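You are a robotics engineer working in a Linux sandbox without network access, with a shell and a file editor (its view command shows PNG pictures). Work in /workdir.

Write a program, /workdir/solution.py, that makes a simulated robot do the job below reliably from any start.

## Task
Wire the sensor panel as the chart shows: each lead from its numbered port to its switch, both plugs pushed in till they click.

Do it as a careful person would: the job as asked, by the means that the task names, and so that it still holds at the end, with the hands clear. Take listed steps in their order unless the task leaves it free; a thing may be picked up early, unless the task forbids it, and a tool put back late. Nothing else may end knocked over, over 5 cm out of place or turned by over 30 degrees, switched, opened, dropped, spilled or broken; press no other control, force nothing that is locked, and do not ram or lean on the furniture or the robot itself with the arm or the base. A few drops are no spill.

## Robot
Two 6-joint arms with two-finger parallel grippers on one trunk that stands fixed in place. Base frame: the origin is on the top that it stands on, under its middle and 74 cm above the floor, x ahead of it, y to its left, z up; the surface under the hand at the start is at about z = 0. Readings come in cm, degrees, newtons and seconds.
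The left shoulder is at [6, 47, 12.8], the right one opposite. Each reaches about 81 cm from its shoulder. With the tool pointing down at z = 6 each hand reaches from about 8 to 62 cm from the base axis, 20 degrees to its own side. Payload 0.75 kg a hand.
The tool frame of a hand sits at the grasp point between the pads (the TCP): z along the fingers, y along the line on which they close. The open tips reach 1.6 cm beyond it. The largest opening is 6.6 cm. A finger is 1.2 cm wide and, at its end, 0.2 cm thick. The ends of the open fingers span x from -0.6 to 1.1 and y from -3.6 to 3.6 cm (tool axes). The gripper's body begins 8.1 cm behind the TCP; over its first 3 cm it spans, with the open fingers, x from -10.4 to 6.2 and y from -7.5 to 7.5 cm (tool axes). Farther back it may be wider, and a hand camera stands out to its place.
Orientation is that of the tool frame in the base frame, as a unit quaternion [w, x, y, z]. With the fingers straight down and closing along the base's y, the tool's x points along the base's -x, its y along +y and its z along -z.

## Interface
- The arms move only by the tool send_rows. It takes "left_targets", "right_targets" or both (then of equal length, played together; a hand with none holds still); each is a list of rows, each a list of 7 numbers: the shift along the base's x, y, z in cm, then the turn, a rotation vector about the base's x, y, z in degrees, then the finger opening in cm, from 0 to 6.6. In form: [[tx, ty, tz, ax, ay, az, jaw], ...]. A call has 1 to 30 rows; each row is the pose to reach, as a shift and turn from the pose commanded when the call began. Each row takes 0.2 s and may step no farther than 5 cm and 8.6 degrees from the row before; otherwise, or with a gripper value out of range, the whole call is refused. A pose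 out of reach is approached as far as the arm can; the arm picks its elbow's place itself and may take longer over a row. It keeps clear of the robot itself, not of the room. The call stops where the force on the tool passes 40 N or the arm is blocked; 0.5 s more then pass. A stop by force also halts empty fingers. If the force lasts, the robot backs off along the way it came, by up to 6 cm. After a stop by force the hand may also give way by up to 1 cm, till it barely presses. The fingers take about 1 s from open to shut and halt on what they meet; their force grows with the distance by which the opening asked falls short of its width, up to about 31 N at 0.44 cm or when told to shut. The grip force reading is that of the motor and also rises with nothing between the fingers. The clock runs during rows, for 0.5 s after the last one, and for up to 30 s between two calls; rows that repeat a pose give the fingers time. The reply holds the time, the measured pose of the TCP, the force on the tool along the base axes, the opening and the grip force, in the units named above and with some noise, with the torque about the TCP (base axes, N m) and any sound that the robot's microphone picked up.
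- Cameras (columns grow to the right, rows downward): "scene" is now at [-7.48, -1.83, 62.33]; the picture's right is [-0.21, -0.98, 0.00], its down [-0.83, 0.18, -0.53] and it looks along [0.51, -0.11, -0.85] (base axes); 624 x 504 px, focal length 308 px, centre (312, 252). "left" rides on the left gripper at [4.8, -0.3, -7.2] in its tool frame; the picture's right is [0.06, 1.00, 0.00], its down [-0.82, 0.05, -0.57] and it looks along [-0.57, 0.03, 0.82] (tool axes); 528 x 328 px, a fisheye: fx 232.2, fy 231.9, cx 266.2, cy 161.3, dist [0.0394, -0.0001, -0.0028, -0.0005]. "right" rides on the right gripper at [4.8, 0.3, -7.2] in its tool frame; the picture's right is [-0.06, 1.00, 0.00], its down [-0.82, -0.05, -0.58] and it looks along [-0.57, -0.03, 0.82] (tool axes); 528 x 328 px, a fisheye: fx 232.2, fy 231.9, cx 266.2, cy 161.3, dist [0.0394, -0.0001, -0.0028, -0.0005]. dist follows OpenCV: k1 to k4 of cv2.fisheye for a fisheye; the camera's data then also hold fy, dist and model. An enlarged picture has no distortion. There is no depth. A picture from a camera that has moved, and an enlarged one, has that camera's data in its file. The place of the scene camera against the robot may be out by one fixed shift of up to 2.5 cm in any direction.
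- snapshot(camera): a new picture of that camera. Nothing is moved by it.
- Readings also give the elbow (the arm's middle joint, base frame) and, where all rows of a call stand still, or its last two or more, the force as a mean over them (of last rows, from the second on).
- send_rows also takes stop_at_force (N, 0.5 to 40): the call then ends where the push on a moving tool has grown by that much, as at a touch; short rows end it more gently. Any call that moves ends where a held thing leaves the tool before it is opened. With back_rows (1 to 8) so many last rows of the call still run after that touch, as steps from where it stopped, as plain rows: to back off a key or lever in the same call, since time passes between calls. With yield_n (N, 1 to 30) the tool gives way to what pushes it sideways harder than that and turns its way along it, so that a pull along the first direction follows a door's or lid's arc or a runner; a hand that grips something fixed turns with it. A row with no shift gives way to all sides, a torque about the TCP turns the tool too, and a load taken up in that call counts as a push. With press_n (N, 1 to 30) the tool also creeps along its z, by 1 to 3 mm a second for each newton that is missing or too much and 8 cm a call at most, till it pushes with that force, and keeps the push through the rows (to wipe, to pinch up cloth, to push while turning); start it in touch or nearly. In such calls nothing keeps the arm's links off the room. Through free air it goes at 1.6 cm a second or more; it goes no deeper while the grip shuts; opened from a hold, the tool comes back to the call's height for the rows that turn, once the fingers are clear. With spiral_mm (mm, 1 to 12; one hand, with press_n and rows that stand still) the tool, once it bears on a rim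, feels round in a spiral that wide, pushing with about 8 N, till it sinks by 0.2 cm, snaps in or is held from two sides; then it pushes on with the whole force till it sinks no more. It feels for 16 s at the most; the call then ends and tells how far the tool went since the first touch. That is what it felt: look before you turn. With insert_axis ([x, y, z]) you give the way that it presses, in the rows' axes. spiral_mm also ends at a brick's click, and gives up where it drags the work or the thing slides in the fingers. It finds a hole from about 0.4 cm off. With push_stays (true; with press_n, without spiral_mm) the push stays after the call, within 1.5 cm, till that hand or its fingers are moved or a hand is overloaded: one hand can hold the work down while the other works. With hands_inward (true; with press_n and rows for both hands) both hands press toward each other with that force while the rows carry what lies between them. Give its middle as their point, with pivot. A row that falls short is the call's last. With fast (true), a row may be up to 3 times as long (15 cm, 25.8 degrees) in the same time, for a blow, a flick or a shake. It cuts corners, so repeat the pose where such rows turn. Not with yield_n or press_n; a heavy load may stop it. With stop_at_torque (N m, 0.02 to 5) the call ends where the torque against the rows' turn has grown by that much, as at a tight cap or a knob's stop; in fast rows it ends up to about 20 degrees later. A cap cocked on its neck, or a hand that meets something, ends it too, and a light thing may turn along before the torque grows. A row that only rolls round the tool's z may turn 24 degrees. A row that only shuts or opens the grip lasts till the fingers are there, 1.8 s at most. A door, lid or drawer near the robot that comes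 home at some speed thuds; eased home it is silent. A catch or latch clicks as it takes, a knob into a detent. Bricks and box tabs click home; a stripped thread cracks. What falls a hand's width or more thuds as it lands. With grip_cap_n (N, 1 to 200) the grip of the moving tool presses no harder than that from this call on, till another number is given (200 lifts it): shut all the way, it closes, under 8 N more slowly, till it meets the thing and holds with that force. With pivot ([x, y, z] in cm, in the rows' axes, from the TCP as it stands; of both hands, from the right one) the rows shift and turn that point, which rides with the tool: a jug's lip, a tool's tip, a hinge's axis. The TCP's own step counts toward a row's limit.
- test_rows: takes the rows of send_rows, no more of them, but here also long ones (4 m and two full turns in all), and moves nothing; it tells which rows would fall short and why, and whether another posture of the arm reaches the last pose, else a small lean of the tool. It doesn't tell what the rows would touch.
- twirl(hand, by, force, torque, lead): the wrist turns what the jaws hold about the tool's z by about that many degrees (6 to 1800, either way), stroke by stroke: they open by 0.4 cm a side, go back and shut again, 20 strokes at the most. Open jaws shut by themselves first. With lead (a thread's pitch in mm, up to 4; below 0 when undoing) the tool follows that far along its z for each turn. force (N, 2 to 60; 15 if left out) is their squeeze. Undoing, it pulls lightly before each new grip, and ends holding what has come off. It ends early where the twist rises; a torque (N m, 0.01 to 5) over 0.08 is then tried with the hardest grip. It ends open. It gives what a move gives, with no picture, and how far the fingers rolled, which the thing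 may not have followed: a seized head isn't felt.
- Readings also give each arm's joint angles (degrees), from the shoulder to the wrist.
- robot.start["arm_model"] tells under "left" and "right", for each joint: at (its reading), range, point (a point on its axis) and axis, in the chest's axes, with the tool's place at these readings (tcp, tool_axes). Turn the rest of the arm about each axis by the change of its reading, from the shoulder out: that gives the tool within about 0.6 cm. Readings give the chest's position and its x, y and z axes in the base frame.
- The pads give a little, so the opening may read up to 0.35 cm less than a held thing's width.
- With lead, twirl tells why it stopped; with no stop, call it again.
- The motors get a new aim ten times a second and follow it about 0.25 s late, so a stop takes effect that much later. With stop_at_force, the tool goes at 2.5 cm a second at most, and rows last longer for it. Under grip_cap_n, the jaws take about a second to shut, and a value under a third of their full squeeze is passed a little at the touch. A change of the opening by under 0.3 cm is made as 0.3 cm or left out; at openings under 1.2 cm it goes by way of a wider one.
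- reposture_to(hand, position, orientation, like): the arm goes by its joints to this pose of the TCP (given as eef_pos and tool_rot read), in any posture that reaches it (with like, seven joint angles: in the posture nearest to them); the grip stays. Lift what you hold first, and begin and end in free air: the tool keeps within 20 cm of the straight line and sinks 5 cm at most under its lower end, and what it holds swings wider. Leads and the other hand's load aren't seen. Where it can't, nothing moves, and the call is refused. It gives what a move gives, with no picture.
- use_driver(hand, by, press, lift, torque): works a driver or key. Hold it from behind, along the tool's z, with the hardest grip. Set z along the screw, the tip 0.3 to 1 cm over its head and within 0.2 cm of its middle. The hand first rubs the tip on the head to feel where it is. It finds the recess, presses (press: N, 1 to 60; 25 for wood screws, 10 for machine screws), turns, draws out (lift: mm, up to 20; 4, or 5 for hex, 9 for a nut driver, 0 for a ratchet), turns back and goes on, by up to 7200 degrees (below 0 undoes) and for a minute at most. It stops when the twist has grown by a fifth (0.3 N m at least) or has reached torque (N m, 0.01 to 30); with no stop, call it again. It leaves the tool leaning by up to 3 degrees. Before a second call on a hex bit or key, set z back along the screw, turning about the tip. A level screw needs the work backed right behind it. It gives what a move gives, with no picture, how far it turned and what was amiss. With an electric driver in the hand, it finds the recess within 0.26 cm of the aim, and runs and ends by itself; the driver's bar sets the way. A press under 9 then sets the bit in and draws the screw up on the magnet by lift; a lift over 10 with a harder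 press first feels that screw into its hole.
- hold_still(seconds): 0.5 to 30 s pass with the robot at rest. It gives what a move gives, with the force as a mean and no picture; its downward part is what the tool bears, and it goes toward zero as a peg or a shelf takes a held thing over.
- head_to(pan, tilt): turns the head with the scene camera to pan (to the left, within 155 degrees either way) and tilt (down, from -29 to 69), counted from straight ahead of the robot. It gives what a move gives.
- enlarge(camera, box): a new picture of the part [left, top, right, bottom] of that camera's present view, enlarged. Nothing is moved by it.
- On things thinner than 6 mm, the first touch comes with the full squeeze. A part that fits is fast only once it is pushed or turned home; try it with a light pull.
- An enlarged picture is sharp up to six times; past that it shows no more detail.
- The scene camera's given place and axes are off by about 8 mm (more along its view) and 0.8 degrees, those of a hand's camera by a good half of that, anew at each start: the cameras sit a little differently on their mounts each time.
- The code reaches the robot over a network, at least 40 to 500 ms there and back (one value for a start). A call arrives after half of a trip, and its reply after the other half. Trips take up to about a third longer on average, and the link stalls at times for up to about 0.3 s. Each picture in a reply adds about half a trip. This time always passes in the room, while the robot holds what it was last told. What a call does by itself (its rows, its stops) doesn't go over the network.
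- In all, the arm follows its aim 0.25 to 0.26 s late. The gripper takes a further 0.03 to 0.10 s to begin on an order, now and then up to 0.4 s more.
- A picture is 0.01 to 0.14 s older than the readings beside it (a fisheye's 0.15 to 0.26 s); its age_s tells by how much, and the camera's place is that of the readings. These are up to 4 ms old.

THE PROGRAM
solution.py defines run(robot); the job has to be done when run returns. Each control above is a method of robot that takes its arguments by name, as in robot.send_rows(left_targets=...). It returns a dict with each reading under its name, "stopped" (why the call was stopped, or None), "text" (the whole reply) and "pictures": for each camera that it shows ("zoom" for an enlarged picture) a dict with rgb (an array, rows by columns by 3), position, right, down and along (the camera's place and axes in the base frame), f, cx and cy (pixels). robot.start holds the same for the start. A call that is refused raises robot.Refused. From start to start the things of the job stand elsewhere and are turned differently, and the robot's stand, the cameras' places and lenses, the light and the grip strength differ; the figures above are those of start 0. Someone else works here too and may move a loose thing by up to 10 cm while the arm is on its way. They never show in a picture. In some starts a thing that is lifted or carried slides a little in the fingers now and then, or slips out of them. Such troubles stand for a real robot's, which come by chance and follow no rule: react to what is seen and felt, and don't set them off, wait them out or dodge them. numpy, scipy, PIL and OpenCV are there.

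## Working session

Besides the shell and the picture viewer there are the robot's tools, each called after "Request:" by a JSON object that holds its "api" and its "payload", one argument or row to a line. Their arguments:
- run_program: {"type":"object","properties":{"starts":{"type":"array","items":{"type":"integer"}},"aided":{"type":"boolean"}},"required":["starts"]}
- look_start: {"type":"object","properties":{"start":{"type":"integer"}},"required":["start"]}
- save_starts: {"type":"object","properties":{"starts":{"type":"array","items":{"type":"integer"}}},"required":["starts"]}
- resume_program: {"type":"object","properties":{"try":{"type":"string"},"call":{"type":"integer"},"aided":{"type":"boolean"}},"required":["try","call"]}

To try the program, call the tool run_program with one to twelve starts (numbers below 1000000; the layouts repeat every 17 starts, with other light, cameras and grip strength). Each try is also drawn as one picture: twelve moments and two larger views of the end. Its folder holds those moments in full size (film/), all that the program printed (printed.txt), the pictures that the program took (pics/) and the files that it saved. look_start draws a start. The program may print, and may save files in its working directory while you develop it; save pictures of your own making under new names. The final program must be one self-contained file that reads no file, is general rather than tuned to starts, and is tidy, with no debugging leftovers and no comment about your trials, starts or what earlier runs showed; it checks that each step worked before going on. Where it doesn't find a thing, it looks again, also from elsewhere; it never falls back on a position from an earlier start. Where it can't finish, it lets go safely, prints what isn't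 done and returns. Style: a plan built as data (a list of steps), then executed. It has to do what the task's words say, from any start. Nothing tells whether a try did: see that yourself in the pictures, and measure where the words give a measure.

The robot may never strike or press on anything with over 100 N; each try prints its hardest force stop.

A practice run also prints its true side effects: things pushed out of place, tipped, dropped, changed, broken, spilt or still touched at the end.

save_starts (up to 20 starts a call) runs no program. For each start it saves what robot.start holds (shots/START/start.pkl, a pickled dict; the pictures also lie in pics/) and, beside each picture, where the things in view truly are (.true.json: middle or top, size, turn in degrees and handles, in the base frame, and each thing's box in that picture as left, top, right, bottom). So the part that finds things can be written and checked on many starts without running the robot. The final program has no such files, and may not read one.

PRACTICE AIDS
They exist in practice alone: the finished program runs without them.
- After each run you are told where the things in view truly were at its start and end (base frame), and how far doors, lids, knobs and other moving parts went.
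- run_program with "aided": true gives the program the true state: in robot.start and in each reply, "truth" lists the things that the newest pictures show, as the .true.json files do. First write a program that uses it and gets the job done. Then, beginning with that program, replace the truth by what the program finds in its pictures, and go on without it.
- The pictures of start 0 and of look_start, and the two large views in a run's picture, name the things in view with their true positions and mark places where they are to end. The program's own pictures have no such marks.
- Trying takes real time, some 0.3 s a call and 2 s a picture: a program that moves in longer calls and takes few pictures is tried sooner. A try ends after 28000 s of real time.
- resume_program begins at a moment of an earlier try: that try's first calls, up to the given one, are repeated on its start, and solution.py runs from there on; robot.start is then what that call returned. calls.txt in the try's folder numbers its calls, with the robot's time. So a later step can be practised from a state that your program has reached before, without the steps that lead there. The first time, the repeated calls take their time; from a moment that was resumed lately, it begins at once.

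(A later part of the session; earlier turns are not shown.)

Request:
{"api": "run_program", "payload": {
  "starts": [72,71,73,74,77,78,79,80,81,82,84,85],
  "aided": true
}}

```text
start 72: the program ran to its end; ended at 760 s after 559 calls; force stops 0; side effects: none; picture: runs/044_start72/film.png
truly, at the start (base frame, cm): orange lead middle [40.6, 2.3, 0.3]; orange plug middle [40.0, 26.8, 0.7], turned 3.0 degrees; orange plug middle [41.1, -22.2, 0.7], turned 178.0 degrees; green lead middle [39.9, -11.1, 0.4]; green plug middle [43.2, 13.2, 0.7], turned 173.0 degrees; green plug middle [37.1, -35.4, 0.7], turned 0.0 degrees; yellow lead middle [23.3, 9.8, 0.3]; yellow plug middle [24.1, 34.3, 0.7], turned 2.0 degrees; yellow plug middle [22.4, -14.7, 0.7], turned 175.0 degrees; purple lead middle [31.0, -4.3, 0.3]; purple plug middle [33.0, 20.1, 0.7], turned -1.0 degrees; purple plug middle [28.8, -28.7, 0.7], turned 172.0 degrees; blue lead middle [21.4, 0.9, 0.3]; blue plug middle [22.7, 25.3, 0.7], turned 174.0 degrees; blue plug middle [20.3, -23.6, 0.7], turned 1.0 degrees; wiring chart middle [67.4, -7.3, 17.3], turned -89.0 degrees
truly, at the end (base frame, cm): orange lead middle [30.0, 13.6, 2.4]; orange plug middle [42.7, 17.0, 5.0], turned 79.0 degrees; orange plug middle [42.8, 8.5, 5.0], turned -90.0 degrees; green lead middle [30.9, -6.1, 2.3]; green plug middle [42.8, 5.1, 5.0], turned -90.0 degrees; green plug middle [42.8, -17.0, 4.9], turned 100.0 degrees; yellow lead middle [30.8, 14.1, 2.9]; yellow plug middle [42.7, 25.0, 4.9], turned -14.0 degrees; yellow plug middle [42.8, 1.7, 5.0], turned -91.0 degrees; purple lead middle [31.4, -18.7, 2.8]; purple plug middle [42.8, -5.1, 5.0], turned -89.0 degrees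; purple plug middle [42.8, -32.0, 5.0], turned 94.0 degrees; blue lead middle [30.1, -17.0, 2.9]; blue plug middle [42.8, -8.5, 5.0], turned -89.0 degrees; blue plug middle [42.8, -24.5, 5.0], turned -94.0 degrees
plug_in: the fingers missed the orange cord
plug_in: another lead lies across the purple plug
All leads are plugged in as the chart shows.

start 71: the program ran to its end; ended at 642 s after 457 calls; force stops 0; side effects: none; picture: runs/044_start71/film.png
truly, at the start (base frame, cm): orange lead middle [29.3, 13.3, 0.5]; orange plug middle [27.5, 37.4, 0.7], turned 175.0 degrees; orange plug middle [37.8, -9.3, 0.7], turned 27.0 degrees; green lead middle [34.6, 5.0, 0.3]; green plug middle [37.7, 29.2, 0.7], turned 7.0 degrees; green plug middle [27.7, -18.5, 0.7], turned 157.0 degrees; yellow lead middle [12.9, 3.9, 0.3]; yellow plug middle [13.8, 28.4, 0.7], turned 1.0 degrees; yellow plug middle [11.8, -20.5, 0.7], turned 174.0 degrees; purple lead middle [27.7, -11.1, 0.7]; purple plug middle [27.4, 11.1, 1.2], turned -23.0 degrees; purple plug middle [37.4, -33.0, 0.7], turned -159.0 degrees; blue lead middle [23.7, 8.6, 0.3]; blue plug middle [20.9, 32.7, 0.7], turned 19.0 degrees; blue plug middle [21.3, -15.6, 0.7], turned 165.0 degrees; wiring chart middle [57.6, 5.1, 17.3], turned -88.0 degrees
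truly, at the end (base frame, cm): orange lead middle [25.1, 13.8, 2.5]; orange plug middle [37.8, 17.0, 5.0], turned 86.0 degrees; orange plug middle [37.8, 8.5, 5.0], turned -90.0 degrees; green lead middle [26.4, -7.8, 2.7]; green plug middle [37.8, 5.1, 5.0], turned 92.0 degrees; green plug middle [37.8, -17.0, 5.0], turned 96.0 degrees; yellow lead middle [25.8, 14.2, 3.1]; yellow plug middle [37.8, 25.0, 5.0], turned -84.0 degrees; yellow plug middle [37.8, 1.7, 5.0], turned -91.0 degrees; purple lead middle [26.7, -18.3, 2.3]; purple plug middle [37.8, -32.0, 5.0], turned -89.0 degrees; purple plug middle [37.8, -5.1, 5.0], turned -94.0 degrees; blue lead middle [25.2, -16.4, 2.7]; blue plug middle [37.8, -8.5, 5.0], turned -90.0 degrees; blue plug middle [37.8, -24.5, 4.9], turned -97.0 degrees
All leads are plugged in as the chart shows.

start 73: the program ran to its end; ended at 717 s after 542 calls; force stops 0; side effects: none; picture: runs/044_start73/film.png
truly, at the start (base frame, cm): orange lead middle [26.0, 15.2, 0.3]; orange plug middle [23.9, 39.6, 0.7], turned 9.0 degrees; orange plug middle [27.8, -9.2, 0.7], turned -179.0 degrees; green lead middle [36.7, 2.9, 0.4]; green plug middle [35.2, 27.0, 0.7], turned 171.0 degrees; green plug middle [38.6, -21.2, 0.7], turned -2.0 degrees; yellow lead middle [19.8, 14.9, 0.3]; yellow plug middle [17.5, 39.3, 0.7], turned 9.0 degrees; yellow plug middle [21.9, -9.5, 0.7], turned -178.0 degrees; purple lead middle [33.9, -5.6, 0.3]; purple plug middle [40.1, 18.0, 0.7], turned -14.0 degrees; purple plug middle [30.8, -29.8, 0.7], turned 174.0 degrees; blue lead middle [25.1, -0.6, 0.5]; blue plug middle [27.3, 23.8, 0.8], turned -179.0 degrees; blue plug middle [23.7, -25.1, 0.7], turned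 1.0 degrees; wiring chart middle [65.8, 6.0, 17.3], turned -103.0 degrees
truly, at the end (base frame, cm): orange lead middle [30.1, 19.0, 2.5]; orange plug middle [42.8, 22.0, 5.0], turned 65.0 degrees; orange plug middle [42.8, 13.5, 5.0], turned -91.0 degrees; green lead middle [31.0, 0.2, 2.3]; green plug middle [42.8, 10.1, 5.0], turned 84.0 degrees; green plug middle [42.8, -12.0, 5.0], turned -91.0 degrees; yellow lead middle [31.0, 19.1, 2.4]; yellow plug middle [42.8, 6.7, 5.0], turned 85.0 degrees; yellow plug middle [42.7, 30.0, 4.9], turned -96.0 degrees; purple lead middle [31.7, -13.4, 2.5]; purple plug middle [42.8, -0.1, 5.0], turned -90.0 degrees; purple plug middle [42.8, -27.0, 5.0], turned -94.0 degrees; blue lead middle [30.1, -12.0, 2.8]; blue plug middle [42.8, -3.5, 5.0], turned -89.0 degrees; blue plug middle [42.8, -19.5, 5.0], turned -94.0 degrees
plug_in: another lead lies across the yellow plug
All leads are plugged in as the chart shows.

start 74: the program ran to its end; ended at 772 s after 602 calls; force stops 0; side effects: none; picture: runs/044_start74/film.png
truly, at the start (base frame, cm): orange lead middle [28.6, 17.6, 0.4]; orange plug middle [33.1, 41.7, 0.7], turned -7.0 degrees; orange plug middle [22.8, -6.2, 0.8], turned 167.0 degrees; green lead middle [34.5, 1.6, 0.3]; green plug middle [33.7, 26.1, 0.7], turned 179.0 degrees; green plug middle [35.7, -22.9, 0.7], turned 6.0 degrees; yellow lead middle [12.4, 11.5, 0.3]; yellow plug middle [14.1, 36.0, 0.7], turned -1.0 degrees; yellow plug middle [10.5, -12.9, 0.7], turned 172.0 degrees; purple lead middle [25.5, 8.2, 0.3]; purple plug middle [26.1, 32.4, 0.7], turned -1.0 degrees; purple plug middle [26.3, -16.2, 0.7], turned 174.0 degrees; blue lead middle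 [16.1, 3.9, 0.3]; blue plug middle [18.7, 28.3, 0.7], turned 171.0 degrees; blue plug middle [13.8, -20.5, 0.7], turned -2.0 degrees; wiring chart middle [59.7, 13.1, 17.3], turned -100.0 degrees
truly, at the end (base frame, cm): orange lead middle [25.0, 23.2, 2.4]; orange plug middle [37.8, 18.5, 5.0], turned 89.0 degrees; orange plug middle [37.8, 27.0, 5.0], turned 93.0 degrees; green lead middle [25.9, 4.8, 2.3]; green plug middle [37.8, -7.0, 5.0], turned 90.0 degrees; green plug middle [37.8, 15.1, 5.0], turned 91.0 degrees; yellow lead middle [25.9, 24.2, 3.2]; yellow plug middle [37.8, 35.0, 5.0], turned -90.0 degrees; yellow plug middle [37.8, 11.7, 5.0], turned -90.0 degrees; purple lead middle [26.5, -8.1, 2.7]; purple plug middle [37.8, 4.9, 5.0], turned -88.0 degrees; purple plug middle [37.8, -22.0, 5.0], turned -90.0 degrees; blue lead middle [25.1, -6.5, 2.7]; blue plug middle [37.8, 1.5, 5.0], turned -90.0 degrees; blue plug middle [37.8, -14.5, 5.0], turned -93.0 degrees
plug_in: another lead lies across the orange plug
plug_in: another lead lies across the purple plug
All leads are plugged in as the chart shows.

start 77: the program ran to its end; ended at 1649 s after 1118 calls; force stops 2, the hardest at 61 N; side effects: none; picture: runs/044_start77/film.png
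truly, at the start (base frame, cm): orange lead middle [17.3, 8.9, 0.3]; orange plug middle [14.9, 33.3, 0.7], turned 9.0 degrees; orange plug middle [19.6, -15.4, 0.7], turned -178.0 degrees; green lead middle [24.8, 6.5, 0.4]; green plug middle [21.0, 30.7, 0.7], turned -172.0 degrees; green plug middle [27.9, -17.8, 0.7], turned 11.0 degrees; yellow lead middle [10.5, 5.7, 0.3]; yellow plug middle [10.5, 30.2, 0.7], turned 3.0 degrees; yellow plug middle [10.4, -18.8, 0.7], turned 176.0 degrees; purple lead middle [25.5, -3.8, 0.3]; purple plug middle [20.5, 19.7, 0.7], turned 3.0 degrees; purple plug middle [31.5, -27.1, 0.7], turned -179.0 degrees; blue lead middle [17.6, -12.6, 0.3]; blue plug middle [14.2, 11.6, 0.7], turned -175.0 degrees; blue plug middle [21.2, -36.9, 0.7], turned 12.0 degrees; wiring chart middle [53.2, -0.9, 17.3], turned -94.0 degrees
truly, at the end (base frame, cm): orange lead middle [21.5, 15.0, 2.8]; orange plug middle [32.8, 17.0, 5.0], turned -90.0 degrees; orange plug middle [32.8, 8.5, 5.0], turned -98.0 degrees; green lead middle [23.4, -7.6, 2.8]; green plug middle [32.6, 5.1, 5.0], turned 87.0 degrees; green plug middle [32.8, -17.0, 5.0], turned -102.0 degrees; yellow lead middle [21.0, 13.3, 2.6]; yellow plug middle [32.8, 25.0, 5.0], turned -91.0 degrees; yellow plug middle [32.8, 1.7, 5.1], turned -88.0 degrees; purple lead middle [26.1, -19.1, 3.3]; purple plug middle [32.7, -32.0, 5.0], turned 91.0 degrees; purple plug middle [32.8, -5.1, 5.0], turned 94.0 degrees; blue lead middle [22.5, -11.1, 3.8]; blue plug middle [32.8, -8.5, 5.0], turned 88.0 degrees; blue plug middle [32.8, -24.5, 4.9], turned 96.0 degrees
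plug_in: another lead came up with the green plug
plug_in: stopped in row 5 (left hand): the force on the tool passed its limit at 61 N (the readings are from after the stop); the commanded pose is now the measured one
let_go: stopped in row 3 (left hand): the force on the tool passed its limit at 53 N (the readings are from after the stop); the commanded pose is now the measured one
The blue plug has come out of its socket.
The purple plug has come out of its socket.
plug_in: another lead lies across the orange plug
plug_in: the orange plug isn't where it was
The green plug isn't home in its socket.
plug_in: the green plug can't be taken in its socket
The green plug isn't home in its socket.
plug_in: the green plug can't be taken in its socket
The green plug isn't home in its socket.
plug_in: the green plug can't be taken in its socket
The green plug isn't home in its socket.
plug_in: the green plug can't be taken in its socket
The green plug isn't home in its socket.
plug_in: the green plug can't be taken in its socket
The green plug isn't home in its socket.
plug_in: the green plug can't be taken in its socket
The green plug isn't home in its socket.
plug_in: the green plug can't be taken in its socket
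The green plug isn't home in its socket.
plug_in: the green plug can't be taken in its socket
The blue plug isn't home in its socket.
The purple plug isn't home in its socket.
The green plug isn't home in its socket.
plug_in: the green plug can't be taken in its socket
The green plug isn't home in its socket.
plug_in: the green plug can't be taken in its socket
The green plug isn't home in its socket.
plug_in: the green plug can't be taken in its socket
The green plug isn't home in its socket.
plug_in: the green plug can't be taken in its socket
The green plug isn't home in its socket.
plug_in: the green plug can't be taken in its socket
The green plug isn't home in its socket.
plug_in: the green plug can't be taken in its socket
The green plug isn't home in its socket.
plug_in: the green plug can't be taken in its socket
The green plug isn't home in its socket.
plug_in: the green plug can't be taken in its socket
Not done: the green lead isn't in socket 4 from the left.

start 78: the program ran to its end; ended at 663 s after 471 calls; force stops 0; side effects: none; picture: runs/044_start78/film.png
truly, at the start (base frame, cm): orange lead middle [27.7, 6.6, 0.3]; orange plug middle [27.7, 31.1, 0.7], turned 3.0 degrees; orange plug middle [27.5, -17.9, 0.7], turned 176.0 degrees; green lead middle [41.1, -1.9, 0.3]; green plug middle [43.6, 22.5, 0.7], turned 171.0 degrees; green plug middle [38.8, -26.3, 0.7], turned -2.0 degrees; yellow lead middle [18.5, 3.4, 0.3]; yellow plug middle [17.1, 27.8, 0.7], turned 7.0 degrees; yellow plug middle [19.7, -21.1, 0.7], turned 180.0 degrees; purple lead middle [31.5, -1.1, 0.3]; purple plug middle [32.6, 23.3, 0.7], turned 1.0 degrees; purple plug middle [30.1, -25.6, 0.7], turned 174.0 degrees; blue lead middle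 [23.0, -10.6, 0.3]; blue plug middle [24.4, 13.9, 0.7], turned 174.0 degrees; blue plug middle [21.9, -35.1, 0.7], turned 1.0 degrees; wiring chart middle [62.6, -7.9, 17.3], turned -92.0 degrees
truly, at the end (base frame, cm): orange lead middle [30.0, 13.1, 2.4]; orange plug middle [42.8, 17.0, 5.0], turned -87.0 degrees; orange plug middle [42.8, 8.5, 5.0], turned -91.0 degrees; green lead middle [31.0, -5.6, 2.2]; green plug middle [42.8, 5.1, 4.9], turned -90.0 degrees; green plug middle [42.8, -17.0, 5.0], turned 89.0 degrees; yellow lead middle [30.9, 14.0, 2.9]; yellow plug middle [42.8, 25.0, 5.0], turned -87.0 degrees; yellow plug middle [42.8, 1.7, 5.0], turned -90.0 degrees; purple lead middle [31.5, -18.5, 2.5]; purple plug middle [42.8, -5.1, 5.0], turned -88.0 degrees; purple plug middle [42.7, -32.0, 5.0], turned -95.0 degrees; blue lead middle [30.2, -16.2, 2.6]; blue plug middle [42.8, -8.5, 5.0], turned -90.0 degrees; blue plug middle [42.8, -24.5, 5.0], turned -99.0 degrees
All leads are plugged in as the chart shows.

start 79: the program ran to its end; ended at 717 s after 493 calls; force stops 0; side effects: none; picture: runs/044_start79/film.png
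truly, at the start (base frame, cm): orange lead middle [30.3, 7.3, 0.6]; orange plug middle [30.9, 31.6, 0.7], turned 176.0 degrees; orange plug middle [36.0, -16.0, 0.7], turned 26.0 degrees; green lead middle [37.1, -10.1, 0.4]; green plug middle [37.4, 14.4, 0.7], turned 176.0 degrees; green plug middle [36.5, -34.6, 0.8], turned -10.0 degrees; yellow lead middle [22.3, 1.1, 0.3]; yellow plug middle [25.6, 25.3, 0.7], turned -5.0 degrees; yellow plug middle [18.7, -23.2, 0.7], turned 168.0 degrees; purple lead middle [35.5, -19.7, 0.3]; purple plug middle [32.2, 4.5, 0.7], turned 12.0 degrees; purple plug middle [39.3, -43.9, 0.7], turned -175.0 degrees; blue lead middle [26.3, -16.3, 0.3]; blue plug middle [24.0, 8.1, 0.7], turned -177.0 degrees; blue plug middle [29.3, -40.6, 0.7], turned 10.0 degrees; wiring chart middle [65.9, -9.8, 17.3], turned -86.0 degrees
truly, at the end (base frame, cm): orange lead middle [30.0, 8.4, 2.7]; orange plug middle [42.8, 12.0, 5.0], turned -88.0 degrees; orange plug middle [42.8, 3.5, 5.0], turned -90.0 degrees; green lead middle [30.8, -10.9, 2.3]; green plug middle [42.8, -22.0, 5.0], turned 87.0 degrees; green plug middle [42.8, 0.1, 5.0], turned 91.0 degrees; yellow lead middle [30.9, 9.1, 3.0]; yellow plug middle [42.8, 20.0, 5.0], turned 88.0 degrees; yellow plug middle [42.8, -3.3, 5.0], turned -89.0 degrees; purple lead middle [31.5, -23.5, 2.7]; purple plug middle [42.8, -37.0, 5.0], turned 83.0 degrees; purple plug middle [42.8, -10.1, 5.0], turned 91.0 degrees; blue lead middle [30.2, -21.2, 2.7]; blue plug middle [42.8, -13.5, 5.1], turned 122.0 degrees; blue plug middle [42.8, -29.5, 5.0], turned 92.0 degrees
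plug_in: another lead lies across the blue plug
All leads are plugged in as the chart shows.

start 80: the program ran to its end; ended at 947 s after 713 calls; force stops 0; side effects: none; picture: runs/044_start80/film.png
truly, at the start (base frame, cm): orange lead middle [40.1, 12.2, 0.4]; orange plug middle [39.5, 36.4, 0.7], turned -5.0 degrees; orange plug middle [42.1, -12.0, 0.7], turned 175.0 degrees; green lead middle [39.6, 3.5, 0.3]; green plug middle [42.9, 27.6, 0.7], turned 167.0 degrees; green plug middle [38.2, -20.9, 0.7], turned -3.0 degrees; yellow lead middle [18.3, -4.6, 0.3]; yellow plug middle [19.3, 19.8, 0.7], turned 1.0 degrees; yellow plug middle [17.1, -29.1, 0.7], turned 174.0 degrees; purple lead middle [31.6, 10.9, 0.3]; purple plug middle [30.5, 35.4, 0.7], turned 6.0 degrees; purple plug middle [32.6, -13.6, 0.7], turned 179.0 degrees; blue lead middle [27.3, -12.4, 0.3]; blue plug middle [25.4, 12.0, 0.7], turned -179.0 degrees; blue plug middle [29.6, -36.8, 0.7], turned 8.0 degrees; wiring chart middle [66.3, -9.1, 17.3], turned -98.0 degrees
truly, at the end (base frame, cm): orange lead middle [30.1, 13.4, 2.4]; orange plug middle [42.8, 17.0, 5.0], turned -84.0 degrees; orange plug middle [42.8, 8.5, 5.0], turned -91.0 degrees; green lead middle [33.3, -8.1, 2.9]; green plug middle [42.7, 5.1, 5.0], turned 89.0 degrees; green plug middle [42.8, -17.0, 5.0], turned 92.0 degrees; yellow lead middle [30.8, 13.8, 2.8]; yellow plug middle [42.8, 25.0, 5.0], turned -70.0 degrees; yellow plug middle [42.8, 1.7, 4.9], turned -93.0 degrees; purple lead middle [31.9, -19.0, 2.2]; purple plug middle [42.8, -5.1, 5.0], turned -86.0 degrees; purple plug middle [42.8, -32.0, 5.0], turned -116.0 degrees; blue lead middle [30.3, -15.9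, 2.5]; blue plug middle [42.8, -8.5, 5.0], turned 89.0 degrees; blue plug middle [42.8, -24.5, 5.0], turned 93.0 degrees
plug_in: another lead lies across the purple plug
plug_in: the yellow plug is out of reach
All leads are plugged in as the chart shows.

start 81: the program ran to its end; ended at 747 s after 554 calls; force stops 0; side effects: none; picture: runs/044_start81/film.png
truly, at the start (base frame, cm): orange lead middle [40.4, 13.8, 0.3]; orange plug middle [39.9, 38.4, 0.7], turned 5.0 degrees; orange plug middle [40.0, -10.6, 0.7], turned 176.0 degrees; green lead middle [39.3, 3.9, 0.4]; green plug middle [37.9, 28.1, 0.7], turned -2.0 degrees; green plug middle [42.8, -20.3, 0.7], turned -177.0 degrees; yellow lead middle [21.8, 9.6, 0.3]; yellow plug middle [22.8, 34.1, 0.7], turned 1.0 degrees; yellow plug middle [20.7, -14.9, 0.7], turned 174.0 degrees; purple lead middle [31.4, -6.0, 0.3]; purple plug middle [31.3, 18.5, 0.7], turned 3.0 degrees; purple plug middle [31.3, -30.5, 0.7], turned 176.0 degrees; blue lead middle [26.0, -4.5, 0.3]; blue plug middle [26.3, 20.0, 0.7], turned 176.0 degrees; blue plug middle [26.0, -29.0, 0.7], turned 3.0 degrees; wiring chart middle [67.9, 0.3, 17.3], turned -86.0 degrees
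truly, at the end (base frame, cm): orange lead middle [30.0, 13.3, 2.5]; orange plug middle [42.7, 17.0, 5.0], turned 90.0 degrees; orange plug middle [42.8, 8.5, 5.0], turned -90.0 degrees; green lead middle [34.1, -8.1, 2.5]; green plug middle [42.8, 5.1, 5.0], turned 92.0 degrees; green plug middle [42.8, -17.0, 5.0], turned -94.0 degrees; yellow lead middle [30.8, 13.8, 3.0]; yellow plug middle [42.7, 25.0, 5.0], turned 89.0 degrees; yellow plug middle [42.8, 1.7, 5.0], turned 92.0 degrees; purple lead middle [31.7, -17.9, 2.3]; purple plug middle [42.8, -5.1, 5.0], turned -118.0 degrees; purple plug middle [42.8, -32.0, 5.0], turned -95.0 degrees; blue lead middle [30.6, -18.7, 2.7]; blue plug middle [42.7, -8.5, 5.0], turned -90.0 degrees; blue plug middle [42.8, -24.5, 5.0], turned 90.0 degrees
plug_in: the yellow plug has turned in the fingers
All leads are plugged in as the chart shows.

start 82: the program ran to its end; ended at 725 s after 539 calls; force stops 0; side effects: none; picture: runs/044_start82/film.png
truly, at the start (base frame, cm): orange lead middle [19.8, 1.3, 0.3]; orange plug middle [19.6, 25.8, 0.7], turned 4.0 degrees; orange plug middle [19.8, -23.2, 0.7], turned 177.0 degrees; green lead middle [29.7, -13.4, 0.4]; green plug middle [27.8, 10.9, 0.7], turned 180.0 degrees; green plug middle [31.8, -37.7, 0.7], turned 6.0 degrees; yellow lead middle [8.6, -10.0, 0.3]; yellow plug middle [6.0, 14.3, 0.7], turned 9.0 degrees; yellow plug middle [11.0, -34.4, 0.7], turned -178.0 degrees; purple lead middle [29.7, 1.5, 0.3]; purple plug middle [29.9, 26.0, 0.7], turned 2.0 degrees; purple plug middle [28.9, -22.9, 0.7], turned 175.0 degrees; blue lead middle [15.8, -7.0, 0.3]; blue plug middle [15.1, 17.5, 0.7], turned 178.0 degrees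; blue plug middle [16.8, -31.5, 0.7], turned 5.0 degrees; wiring chart middle [55.9, -0.5, 17.3], turned -78.0 degrees
truly, at the end (base frame, cm): orange lead middle [20.0, 8.2, 2.5]; orange plug middle [32.8, 12.0, 5.0], turned -89.0 degrees; orange plug middle [32.8, 3.5, 5.0], turned -90.0 degrees; green lead middle [20.7, -10.7, 2.6]; green plug middle [32.8, -22.0, 4.9], turned 86.0 degrees; green plug middle [32.8, 0.1, 4.9], turned 90.0 degrees; yellow lead middle [20.9, 9.0, 2.9]; yellow plug middle [32.8, 20.0, 5.0], turned -89.0 degrees; yellow plug middle [32.8, -3.3, 5.0], turned -91.0 degrees; purple lead middle [28.3, -21.6, 5.5]; purple plug middle [32.8, -10.1, 5.0], turned -97.0 degrees; purple plug middle [32.8, -37.0, 5.0], turned 92.0 degrees; blue lead middle [28.0, -26.3, 3.1]; blue plug middle [32.8, -13.5, 5.0], turned 91.0 degrees; blue plug middle [32.8, -29.5, 5.0], turned 93.0 degrees
plug_in: the fingers missed the green cord
plug_in: another lead lies across the purple plug
plug_in: another lead lies across the blue plug
plug_in: another lead came up with the yellow plug
All leads are plugged in as the chart shows.

start 84: the program ran to its end; ended at 816 s after 566 calls; force stops 3, the hardest at 52 N; side effects: none; picture: runs/044_start84/film.png
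truly, at the start (base frame, cm): orange lead middle [40.4, 14.5, 0.3]; orange plug middle [40.8, 39.0, 0.7], turned 2.0 degrees; orange plug middle [39.8, -10.0, 0.7], turned 175.0 degrees; green lead middle [36.5, 1.3, 0.3]; green plug middle [36.3, 25.8, 0.7], turned 177.0 degrees; green plug middle [37.0, -23.2, 0.7], turned 4.0 degrees; yellow lead middle [18.1, 15.8, 0.3]; yellow plug middle [19.7, 40.2, 0.7], turned -1.0 degrees; yellow plug middle [16.2, -8.6, 0.7], turned 172.0 degrees; purple lead middle [29.8, 6.0, 0.3]; purple plug middle [29.6, 30.5, 0.7], turned 4.0 degrees; purple plug middle [29.8, -18.5, 0.7], turned 177.0 degrees; blue lead middle [25.2, -7.3, 0.3]; blue plug middle [23.1, 17.1, 0.7], turned -178.0 degrees; blue plug middle [27.6, -31.7, 0.7], turned 9.0 degrees; wiring chart middle [66.6, -5.3, 17.3], turned -94.0 degrees
truly, at the end (base frame, cm): orange lead middle [30.1, 18.1, 2.4]; orange plug middle [42.8, 22.0, 5.0], turned 86.0 degrees; orange plug middle [42.8, 13.5, 5.0], turned -93.0 degrees; green lead middle [30.9, -0.8, 2.2]; green plug middle [42.8, 10.1, 5.0], turned -89.0 degrees; green plug middle [42.8, -12.0, 5.0], turned 91.0 degrees; yellow lead middle [30.8, 18.9, 2.8]; yellow plug middle [42.8, 6.7, 4.9], turned 80.0 degrees; yellow plug middle [42.8, 30.0, 5.0], turned -94.0 degrees; purple lead middle [31.5, -13.3, 2.6]; purple plug middle [42.8, -0.1, 5.0], turned -90.0 degrees; purple plug middle [42.8, -27.0, 5.0], turned -110.0 degrees; blue lead middle [30.2, -11.5, 2.7]; blue plug middle [42.8, -3.5, 5.0], turned -90.0 degrees; blue plug middle [42.8, -19.5, 5.0], turned 91.0 degrees
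plug_in: stopped in row 1 (left hand): the force on the tool passed its limit at 52 N (the readings are from after the stop); the commanded pose is now the measured one
plug_in: stopped in row 1 (left hand): the force on the tool passed its limit at 40 N (the readings are from after the stop); the commanded pose is now the measured one
plug_in: the fingers didn't close on the orange plug alone
plug_in: stopped in row 1 (left hand): the force on the tool passed its limit at 40 N (the readings are from after the stop); the commanded pose is now the measured one
All leads are plugged in as the chart shows.

start 85: the program ran to its end; ended at 1047 s after 801 calls; force stops 0; side effects: none; picture: runs/044_start85/film.png
truly, at the start (base frame, cm): orange lead middle [31.7, 1.1, 0.4]; orange plug middle [31.0, 25.5, 0.7], turned 3.0 degrees; orange plug middle [31.8, -23.3, 0.7], turned 173.0 degrees; green lead middle [33.5, -15.9, 0.4]; green plug middle [35.5, 8.3, 0.7], turned 167.0 degrees; green plug middle [33.7, -40.3, 0.7], turned 1.0 degrees; yellow lead middle [11.3, -6.5, 0.3]; yellow plug middle [14.0, 17.8, 0.7], turned -3.0 degrees; yellow plug middle [8.3, -30.9, 0.7], turned 170.0 degrees; purple lead middle [25.6, -20.5, 0.3]; purple plug middle [27.1, 3.9, 0.7], turned 0.0 degrees; purple plug middle [23.8, -45.0, 0.7], turned 173.0 degrees; blue lead middle [19.4, -1.1, 0.3]; blue plug middle [20.3, 23.4, 0.7], turned 175.0 degrees; blue plug middle [18.8, -25.6, 0.7], turned 2.0 degrees; wiring chart middle [57.8, -16.0, 17.3], turned -93.0 degrees
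truly, at the end (base frame, cm): orange lead middle [28.1, -2.8, 3.1]; orange plug middle [37.8, 7.0, 5.0], turned 90.0 degrees; orange plug middle [37.8, -1.5, 5.0], turned 90.0 degrees; green lead middle [26.1, -15.5, 2.0]; green plug middle [37.8, -4.9, 5.0], turned 87.0 degrees; green plug middle [37.8, -27.0, 5.0], turned 91.0 degrees; yellow lead middle [-0.2, -10.6, 0.3]; yellow plug middle [-12.2, 10.6, 0.8], turned 133.0 degrees; yellow plug middle [7.5, -33.7, 0.8], turned 104.0 degrees; purple lead middle [26.8, -29.5, 3.0]; purple plug middle [37.8, -42.0, 4.9], turned -57.0 degrees; purple plug middle [37.8, -15.1, 5.0], turned -85.0 degrees; blue lead middle [25.2, -26.6, 2.7]; blue plug middle [37.8, -18.5, 5.1], turned -92.0 degrees; blue plug middle [37.8, -34.5, 4.9], turned -99.0 degrees
l short
plug_in: the left arm fell short
let_go: the left arm fell short
let_go: the left arm fell short
let_go: the left arm fell short
let_go: the left arm fell short
plug_in: the left arm fell short
let_go: the left arm fell short
let_go: the left arm fell short
let_go: the left arm fell short
let_go: the left arm fell short
plug_in: the left arm fell short
let_go: the left arm fell short
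let_go: the left arm fell short
let_go: the left arm fell short
let_go: the left arm fell short
plug_in: the left arm fell short
let_go: the left arm fell short
let_go: the left arm fell short
let_go: the left arm fell short
let_go: the left arm fell short
plug_in: the left arm fell short
let_go: the left arm fell short
let_go: the left arm fell short
let_go: the left arm fell short
let_go: the left arm fell short
plug_in: the left arm fell short
let_go: the left arm fell short
let_go: the left arm fell short
let_go: the left arm fell short
let_go: the left arm fell short
survey: the left arm fell short
let_go: the left arm fell short
let_go: the left arm fell short
let_go: the left arm fell short
let_go: the left arm fell short
survey: the left arm fell short
let_go: the left arm fell short
let_go: the left arm fell short
let_go: the left arm fell short
let_go: the left arm fell short
survey: the left arm fell short
let_go: the left arm fell short
let_go: the left arm fell short
let_go: the left arm fell short
let_go: the left arm fell short
survey: the left arm fell short
let_go: the left arm fell short
let_go: the left arm fell short
let_go: the left arm fell short
let_go: the left arm fell short
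survey: the left arm fell short
let_go: the left arm fell short
let_go: the left arm fell short
let_go: the left arm fell short
let_go: the left arm fell short
survey: the left arm fell short
let_go: the left arm fell short
let_go: the left arm fell short
let_go: the left arm fell short
let_go: the left arm fell short
survey: the left arm fell short
let_go: the left arm fell short
let_go: the left arm fell short
let_go: the left arm fell short
let_go: the left arm fell short
survey: the left arm fell short
let_go: the left arm fell short
let_go: the left arm fell short
let_go: the left arm fell short
let_go: the left arm fell short
let_go: the left arm fell short
let_go: the left arm fell short
let_go: the left arm fell short
let_go: the left arm fell short
Not done: the yellow lead isn't in socket 1 from the left.
Not done: the yellow lead isn't in socket 5 from the left.
```

```bash
cd /workdir; awk -F'[][]' '$2>=470' runs/044_start85/log.txt | grep -vE "place|touch|hold|  ring|push|held|socket |seat|down|heard: snap" | cut -c1-270 | head -70
```

```text
[470]    ** ["left hand out of reach, approached as far as the arm can: row 1 (row 1: the arm would meet the robot's body; short by 2.5 cm and 4.0 degrees)"]
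[470] !! the left arm fell short
[471]    ** ["left hand out of reach, approached as far as the arm can: row 1 (row 1: the arm would meet the robot's body; short by 2.6 cm and 4.0 degrees)"]
[471] !! the left arm fell short
[472]    ** ["left hand out of reach, approached as far as the arm can: row 1 (row 1: the arm would meet the robot's body; short by 2.7 cm and 4.0 degrees)"]
[472] !! the left arm fell short
[472] == plug_in yellow 0 7
[473]    ** ["left hand out of reach, approached as far as the arm can: row 1 (row 1: the arm would meet the robot's body; short by 2.6 cm and 4.0 degrees)"]
[473] !! the left arm fell short
[474]    ** ["left hand out of reach, approached as far as the arm can: row 1 (row 1: the arm would meet the robot's body; short by 2.6 cm and 4.0 degrees)"]
[474] !! the left arm fell short
[475]    ** ["left hand out of reach, approached as far as the arm can: row 1 (row 1: the arm would meet the robot's body; short by 2.6 cm and 4.0 degrees)"]
[475] !! the left arm fell short
[476]    ** ["left hand out of reach, approached as far as the arm can: row 1 (row 1: the arm would meet the robot's body; short by 2.6 cm and 4.0 degrees)"]
[476] !! the left arm fell short
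[477]    ** ["left hand out of reach, approached as far as the arm can: row 1 (row 1: the arm would meet the robot's body; short by 2.5 cm and 4.0 degrees)"]
[477] !! the left arm fell short
[477] == plug_in yellow 4 0
[478]    ** ["left hand out of reach, approached as far as the arm can: row 1 (row 1: the arm would meet the robot's body; short by 2.6 cm and 4.0 degrees)"]
[478] !! the left arm fell short
[479]    ** ["left hand out of reach, approached as far as the arm can: row 1 (row 1: the arm would meet the robot's body; short by 2.8 cm and 4.0 degrees)"]
[479] !! the left arm fell short
[480]    ** ["left hand out of reach, approached as far as the arm can: row 1 (row 1: the arm would meet the robot's body; short by 2.6 cm and 4.0 degrees)"]
[480] !! the left arm fell short
[481]    ** ["left hand out of reach, approached as far as the arm can: row 1 (row 1: the arm would meet the robot's body; short by 2.6 cm and 4.0 degrees)"]
[481] !! the left arm fell short
[482]    ** ["left hand out of reach, approached as far as the arm can: row 1 (row 1: the arm would meet the robot's body; short by 2.5 cm and 4.0 degrees)"]
[482] !! the left arm fell short
[482] == plug_in yellow 4 1
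[483]    ** ["left hand out of reach, approached as far as the arm can: row 1 (row 1: the arm would meet the robot's body; short by 2.6 cm and 4.0 degrees)"]
[483] !! the left arm fell short
[484]    ** ["left hand out of reach, approached as far as the arm can: row 1 (row 1: the arm would meet the robot's body; short by 2.8 cm and 4.0 degrees)"]
[484] !! the left arm fell short
[485]    ** ["left hand out of reach, approached as far as the arm can: row 1 (row 1: the arm would meet the robot's body; short by 2.5 cm and 4.0 degrees)"]
[485] !! the left arm fell short
[486]    ** ["left hand out of reach, approached as far as the arm can: row 1 (row 1: the arm would meet the robot's body; short by 2.6 cm and 4.0 degrees)"]
[486] !! the left arm fell short
[487]    ** ["left hand out of reach, approached as far as the arm can: row 1 (row 1: the arm would meet the robot's body; short by 2.6 cm and 4.0 degrees)"]
[487] !! the left arm fell short
[487] == plug_in yellow 4 2
[488]    ** ["left hand out of reach, approached as far as the arm can: row 1 (row 1: the arm would meet the robot's body; short by 2.6 cm and 4.0 degrees)"]
[488] !! the left arm fell short
[489]    ** ["left hand out of reach, approached as far as the arm can: row 1 (row 1: the arm would meet the robot's body; short by 2.7 cm and 4.0 degrees)"]
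[489] !! the left arm fell short
[490]    ** ["left hand out of reach, approached as far as the arm can: row 1 (row 1: the arm would meet the robot's body; short by 2.7 cm and 4.0 degrees)"]
[490] !! the left arm fell short
[491]    ** ["left hand out of reach, approached as far as the arm can: row 1 (row 1: the arm would meet the robot's body; short by 2.6 cm and 4.0 degrees)"]
[491] !! the left arm fell short
[492]    ** ["left hand out of reach, approached as far as the arm can: row 1 (row 1: the arm would meet the robot's body; short by 2.6 cm and 4.0 degrees)"]
[492] !! the left arm fell short
[492] == plug_in yellow 4 3
[493]    ** ["left hand out of reach, approached as far as the arm can: row 1 (row 1: the arm would meet the robot's body; short by 2.7 cm and 4.0 degrees)"]
[493] !! the left arm fell short
[494]    ** ["left hand out of reach, approached as far as the arm can: row 1 (row 1: the arm would meet the robot's body; short by 2.6 cm and 4.0 degrees)"]
[494] !! the left arm fell short
[495]    ** ["left hand out of reach, approached as far as the arm can: row 1 (row 1: the arm would meet the robot's body; short by 2.7 cm and 4.0 degrees)"]
[495] !! the left arm fell short
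[496]    ** ["left hand out of reach, approached as far as the arm can: row 1 (row 1: the arm would meet the robot's body; short by 2.6 cm and 4.0 degrees)"]
[496] !! the left arm fell short
[497]    ** ["left hand out of reach, approached as far as the arm can: row 1 (row 1: the arm would meet the robot's body; short by 2.6 cm and 4.0 degrees)"]
[497] !! the left arm fell short
[497] == plug_in yellow 4 4
[498]    ** ["left hand out of reach, approached as far as the arm can: row 1 (row 1: the arm would meet the robot's body; short by 2.5 cm and 4.0 degrees)"]
[498] !! the left arm fell short
[499]    ** ["left hand out of reach, approached as far as the arm can: row 1 (row 1: the arm would meet the robot's body; short by 2.5 cm and 4.0 degrees)"]
[499] !! the left arm fell short
[500]    ** ["left hand out of reach, approached as far as the arm can: row 1 (row 1: the arm would meet the robot's body; short by 2.7 cm and 4.0 degrees)"]
[500] !! the left arm fell short
[501]    ** ["left hand out of reach, approached as far as the arm can: row 1 (row 1: the arm would meet the robot's body; short by 2.9 cm and 4.0 degrees)"]
[501] !! the left arm fell short
```

View /workdir/runs/044_start85/film.png

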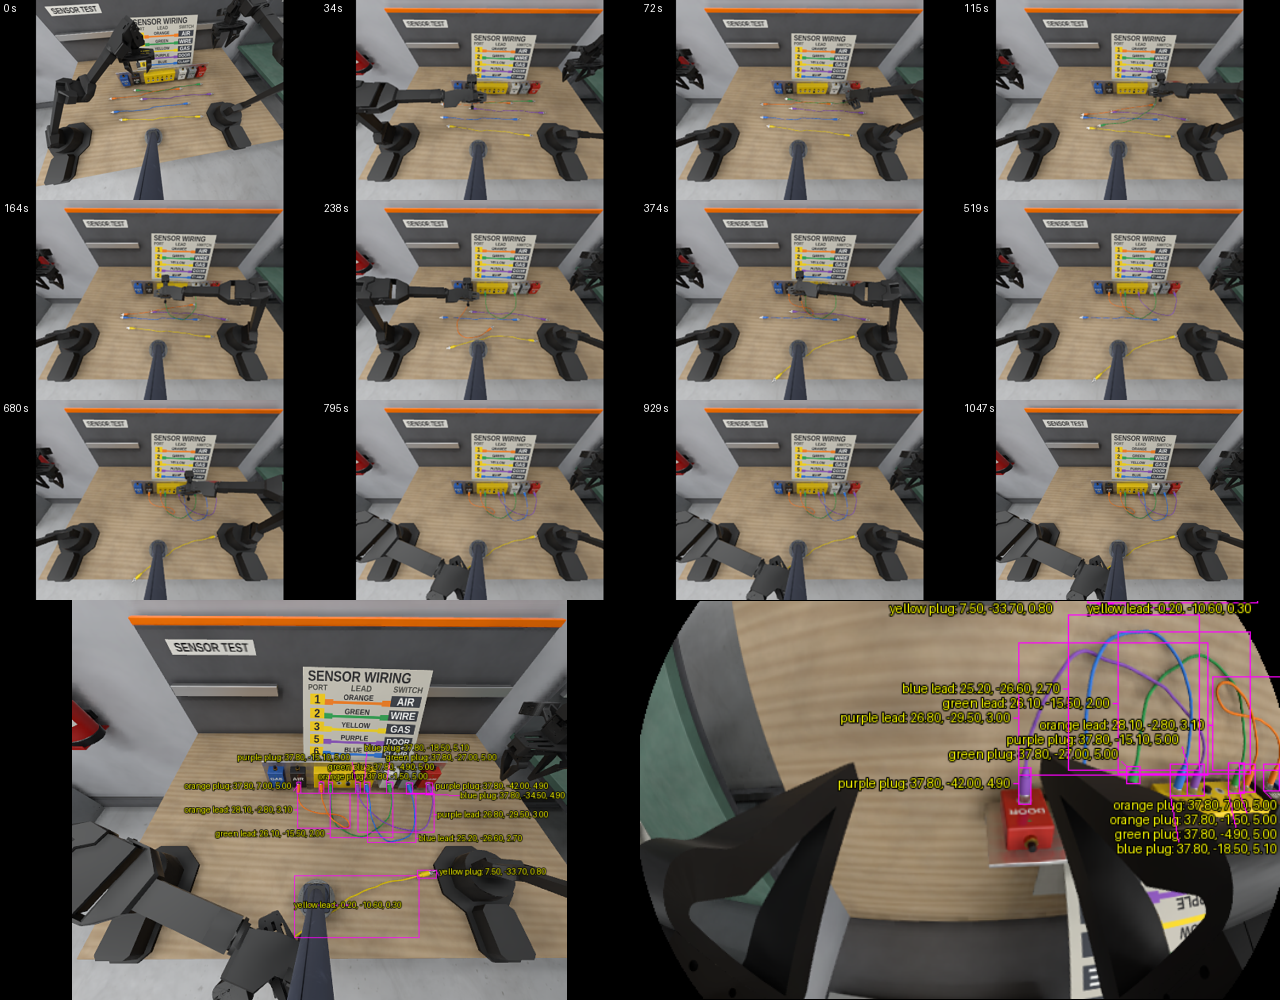

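```bash
cd /workdir; awk -F'[][]' '$2>=150 && $2<=470' runs/044_start85/log.txt | grep -E "==|!!|pick|tug|lay|survey|insert|\*\*|draw" | grep -v "heard: snap" | cut -c1-290 | awk 'NR<=26 || NR>=44' | head -62
```

```text
[161] == plug_in orange 2 0
[166] survey {'o': [(5, -15, -88, 0.99)], 'y': [(7, -32, -78, 0.99), (-11, 10, 125, 0.71)], 'b': [(20, 23, 90, 0.99), (18, -24, -91, 0.99)], 'p': [(18, -43, -103, 0.98), (24, 4, 86, 0.98)]}
[172] tug orange [ 5.07 -7.73  0.7 ] 82 right 0 22 8 gap 33.5 to [ 17.13 -13.12   2.73]
[188] == plug_in orange 2 1
[193] survey {'o': [(7, -22, -114, 0.99)], 'y': [(7, -32, -77, 0.99), (-11, 10, 125, 0.71)], 'b': [(20, 23, 90, 0.99), (18, -24, -91, 0.98)], 'p': [(18, -43, -103, 0.98), (24, 4, 86, 0.96)]}
[194] pick orange right 0 28 8 2.9 gap 31.1
[204]    draw out
[207] insert orange 2 right 0
[229] == plug_in purple 9 0
[234] survey {'y': [(7, -32, -75, 0.99), (-11, 10, 125, 0.71)], 'b': [(20, 23, 90, 0.99), (18, -24, -91, 0.98)], 'p': [(18, -43, -102, 0.99), (24, 4, 87, 0.97)]}
[235] pick purple right 0 28 0 0.0 gap 14.4
[246] insert purple 9 right 0
[273] == plug_in purple 5 0
[278] survey {'y': [(7, -32, -76, 0.99), (-11, 10, 125, 0.71)], 'b': [(20, 23, 91, 1.0), (18, -24, -89, 0.99)], 'p': [(21, -22, 76, 0.97)]}
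[279] pick purple right 10 28 0 3.1 gap 17.7
[290] insert purple 5 right 0
[315] == plug_in blue 8 0
[321] survey {'y': [(7, -32, -76, 0.99), (-11, 10, 125, 0.72)], 'b': [(20, 23, 90, 0.99), (18, -24, -91, 0.99)]}
[322] pick blue right 10 28 0 0.8 gap 20.4
[333] insert blue 8 right 0
[357] == plug_in blue 6 0
[363] survey {'y': [(7, -32, -75, 0.99), (-11, 10, 125, 0.72)], 'b': [(24, -11, 19, 0.98)]}
[364] pick blue right 0 28 0 4.6 gap 14.1
[375] insert blue 6 right 0
[427] == plug_in yellow 0 0
[433] survey {'y': [(7, -32, -76, 0.99), (-11, 10, 125, 0.72)]}
[445]    ** ["left hand out of reach, approached as far as the arm can: row 1 (row 1: the arm would meet the robot's body; short by 2.4 cm and 4.0 degrees)"]
[445] !! the left arm fell short
[446]    ** ["left hand out of reach, approached as far as the arm can: row 1 (row 1: the arm would meet the robot's body; short by 2.5 cm and 4.0 degrees)"]
[446] !! the left arm fell short
[447]    ** ["left hand out of reach, approached as far as the arm can: row 1 (row 1: the arm would meet the robot's body; short by 2.5 cm and 4.0 degrees)"]
[447] !! the left arm fell short
[447] == plug_in yellow 0 2
[448]    ** ["left hand out of reach, approached as far as the arm can: row 1 (row 1: the arm would meet the robot's body; short by 2.5 cm and 4.0 degrees)"]
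[448] !! the left arm fell short
[449]    ** ["left hand out of reach, approached as far as the arm can: row 1 (row 1: the arm would meet the robot's body; short by 2.5 cm and 4.0 degrees)"]
[449] !! the left arm fell short
[450]    ** ["left hand out of reach, approached as far as the arm can: row 1 (row 1: the arm would meet the robot's body; short by 2.4 cm and 4.0 degrees)"]
[450] !! the left arm fell short
[451]    ** ["left hand out of reach, approached as far as the arm can: row 1 (row 1: the arm would meet the robot's body; short by 2.5 cm and 4.0 degrees)"]
[451] !! the left arm fell short
[452]    ** ["left hand out of reach, approached as far as the arm can: row 1 (row 1: the arm would meet the robot's body; short by 2.6 cm and 4.0 degrees)"]
[452] !! the left arm fell short
[452] == plug_in yellow 0 3
[453]    ** ["left hand out of reach, approached as far as the arm can: row 1 (row 1: the arm would meet the robot's body; short by 2.5 cm and 4.0 degrees)"]
[453] !! the left arm fell short
[454]    ** ["left hand out of reach, approached as far as the arm can: row 1 (row 1: the arm would meet the robot's body; short by 2.4 cm and 4.0 degrees)"]
[454] !! the left arm fell short
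[455]    ** ["left hand out of reach, approached as far as the arm can: row 1 (row 1: the arm would meet the robot's body; short by 2.6 cm and 4.0 degrees)"]
[455] !! the left arm fell short
[456]    ** ["left hand out of reach, approached as far as the arm can: row 1 (row 1: the arm would meet the robot's body; short by 2.5 cm and 4.0 degrees)"]
[456] !! the left arm fell short
[457]    ** ["left hand out of reach, approached as far as the arm can: row 1 (row 1: the arm would meet the robot's body; short by 2.6 cm and 4.0 degrees)"]
[457] !! the left arm fell short
[457] == plug_in yellow 0 4
[458]    ** ["left hand out of reach, approached as far as the arm can: row 1 (row 1: the arm would meet the robot's body; short by 2.6 cm and 4.0 degrees)"]
[458] !! the left arm fell short
[459]    ** ["left hand out of reach, approached as far as the arm can: row 1 (row 1: the arm would meet the robot's body; short by 2.5 cm and 4.0 degrees)"]
[459] !! the left arm fell short
[460]    ** ["left hand out of reach, approached as far as the arm can: row 1 (row 1: the arm would meet the robot's body; short by 2.6 cm and 4.0 degrees)"]
[460] !! the left arm fell short
[461]    ** ["left hand out of reach, approached as far as the arm can: row 1 (row 1: the arm would meet the robot's body; short by 2.7 cm and 4.0 degrees)"]
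```

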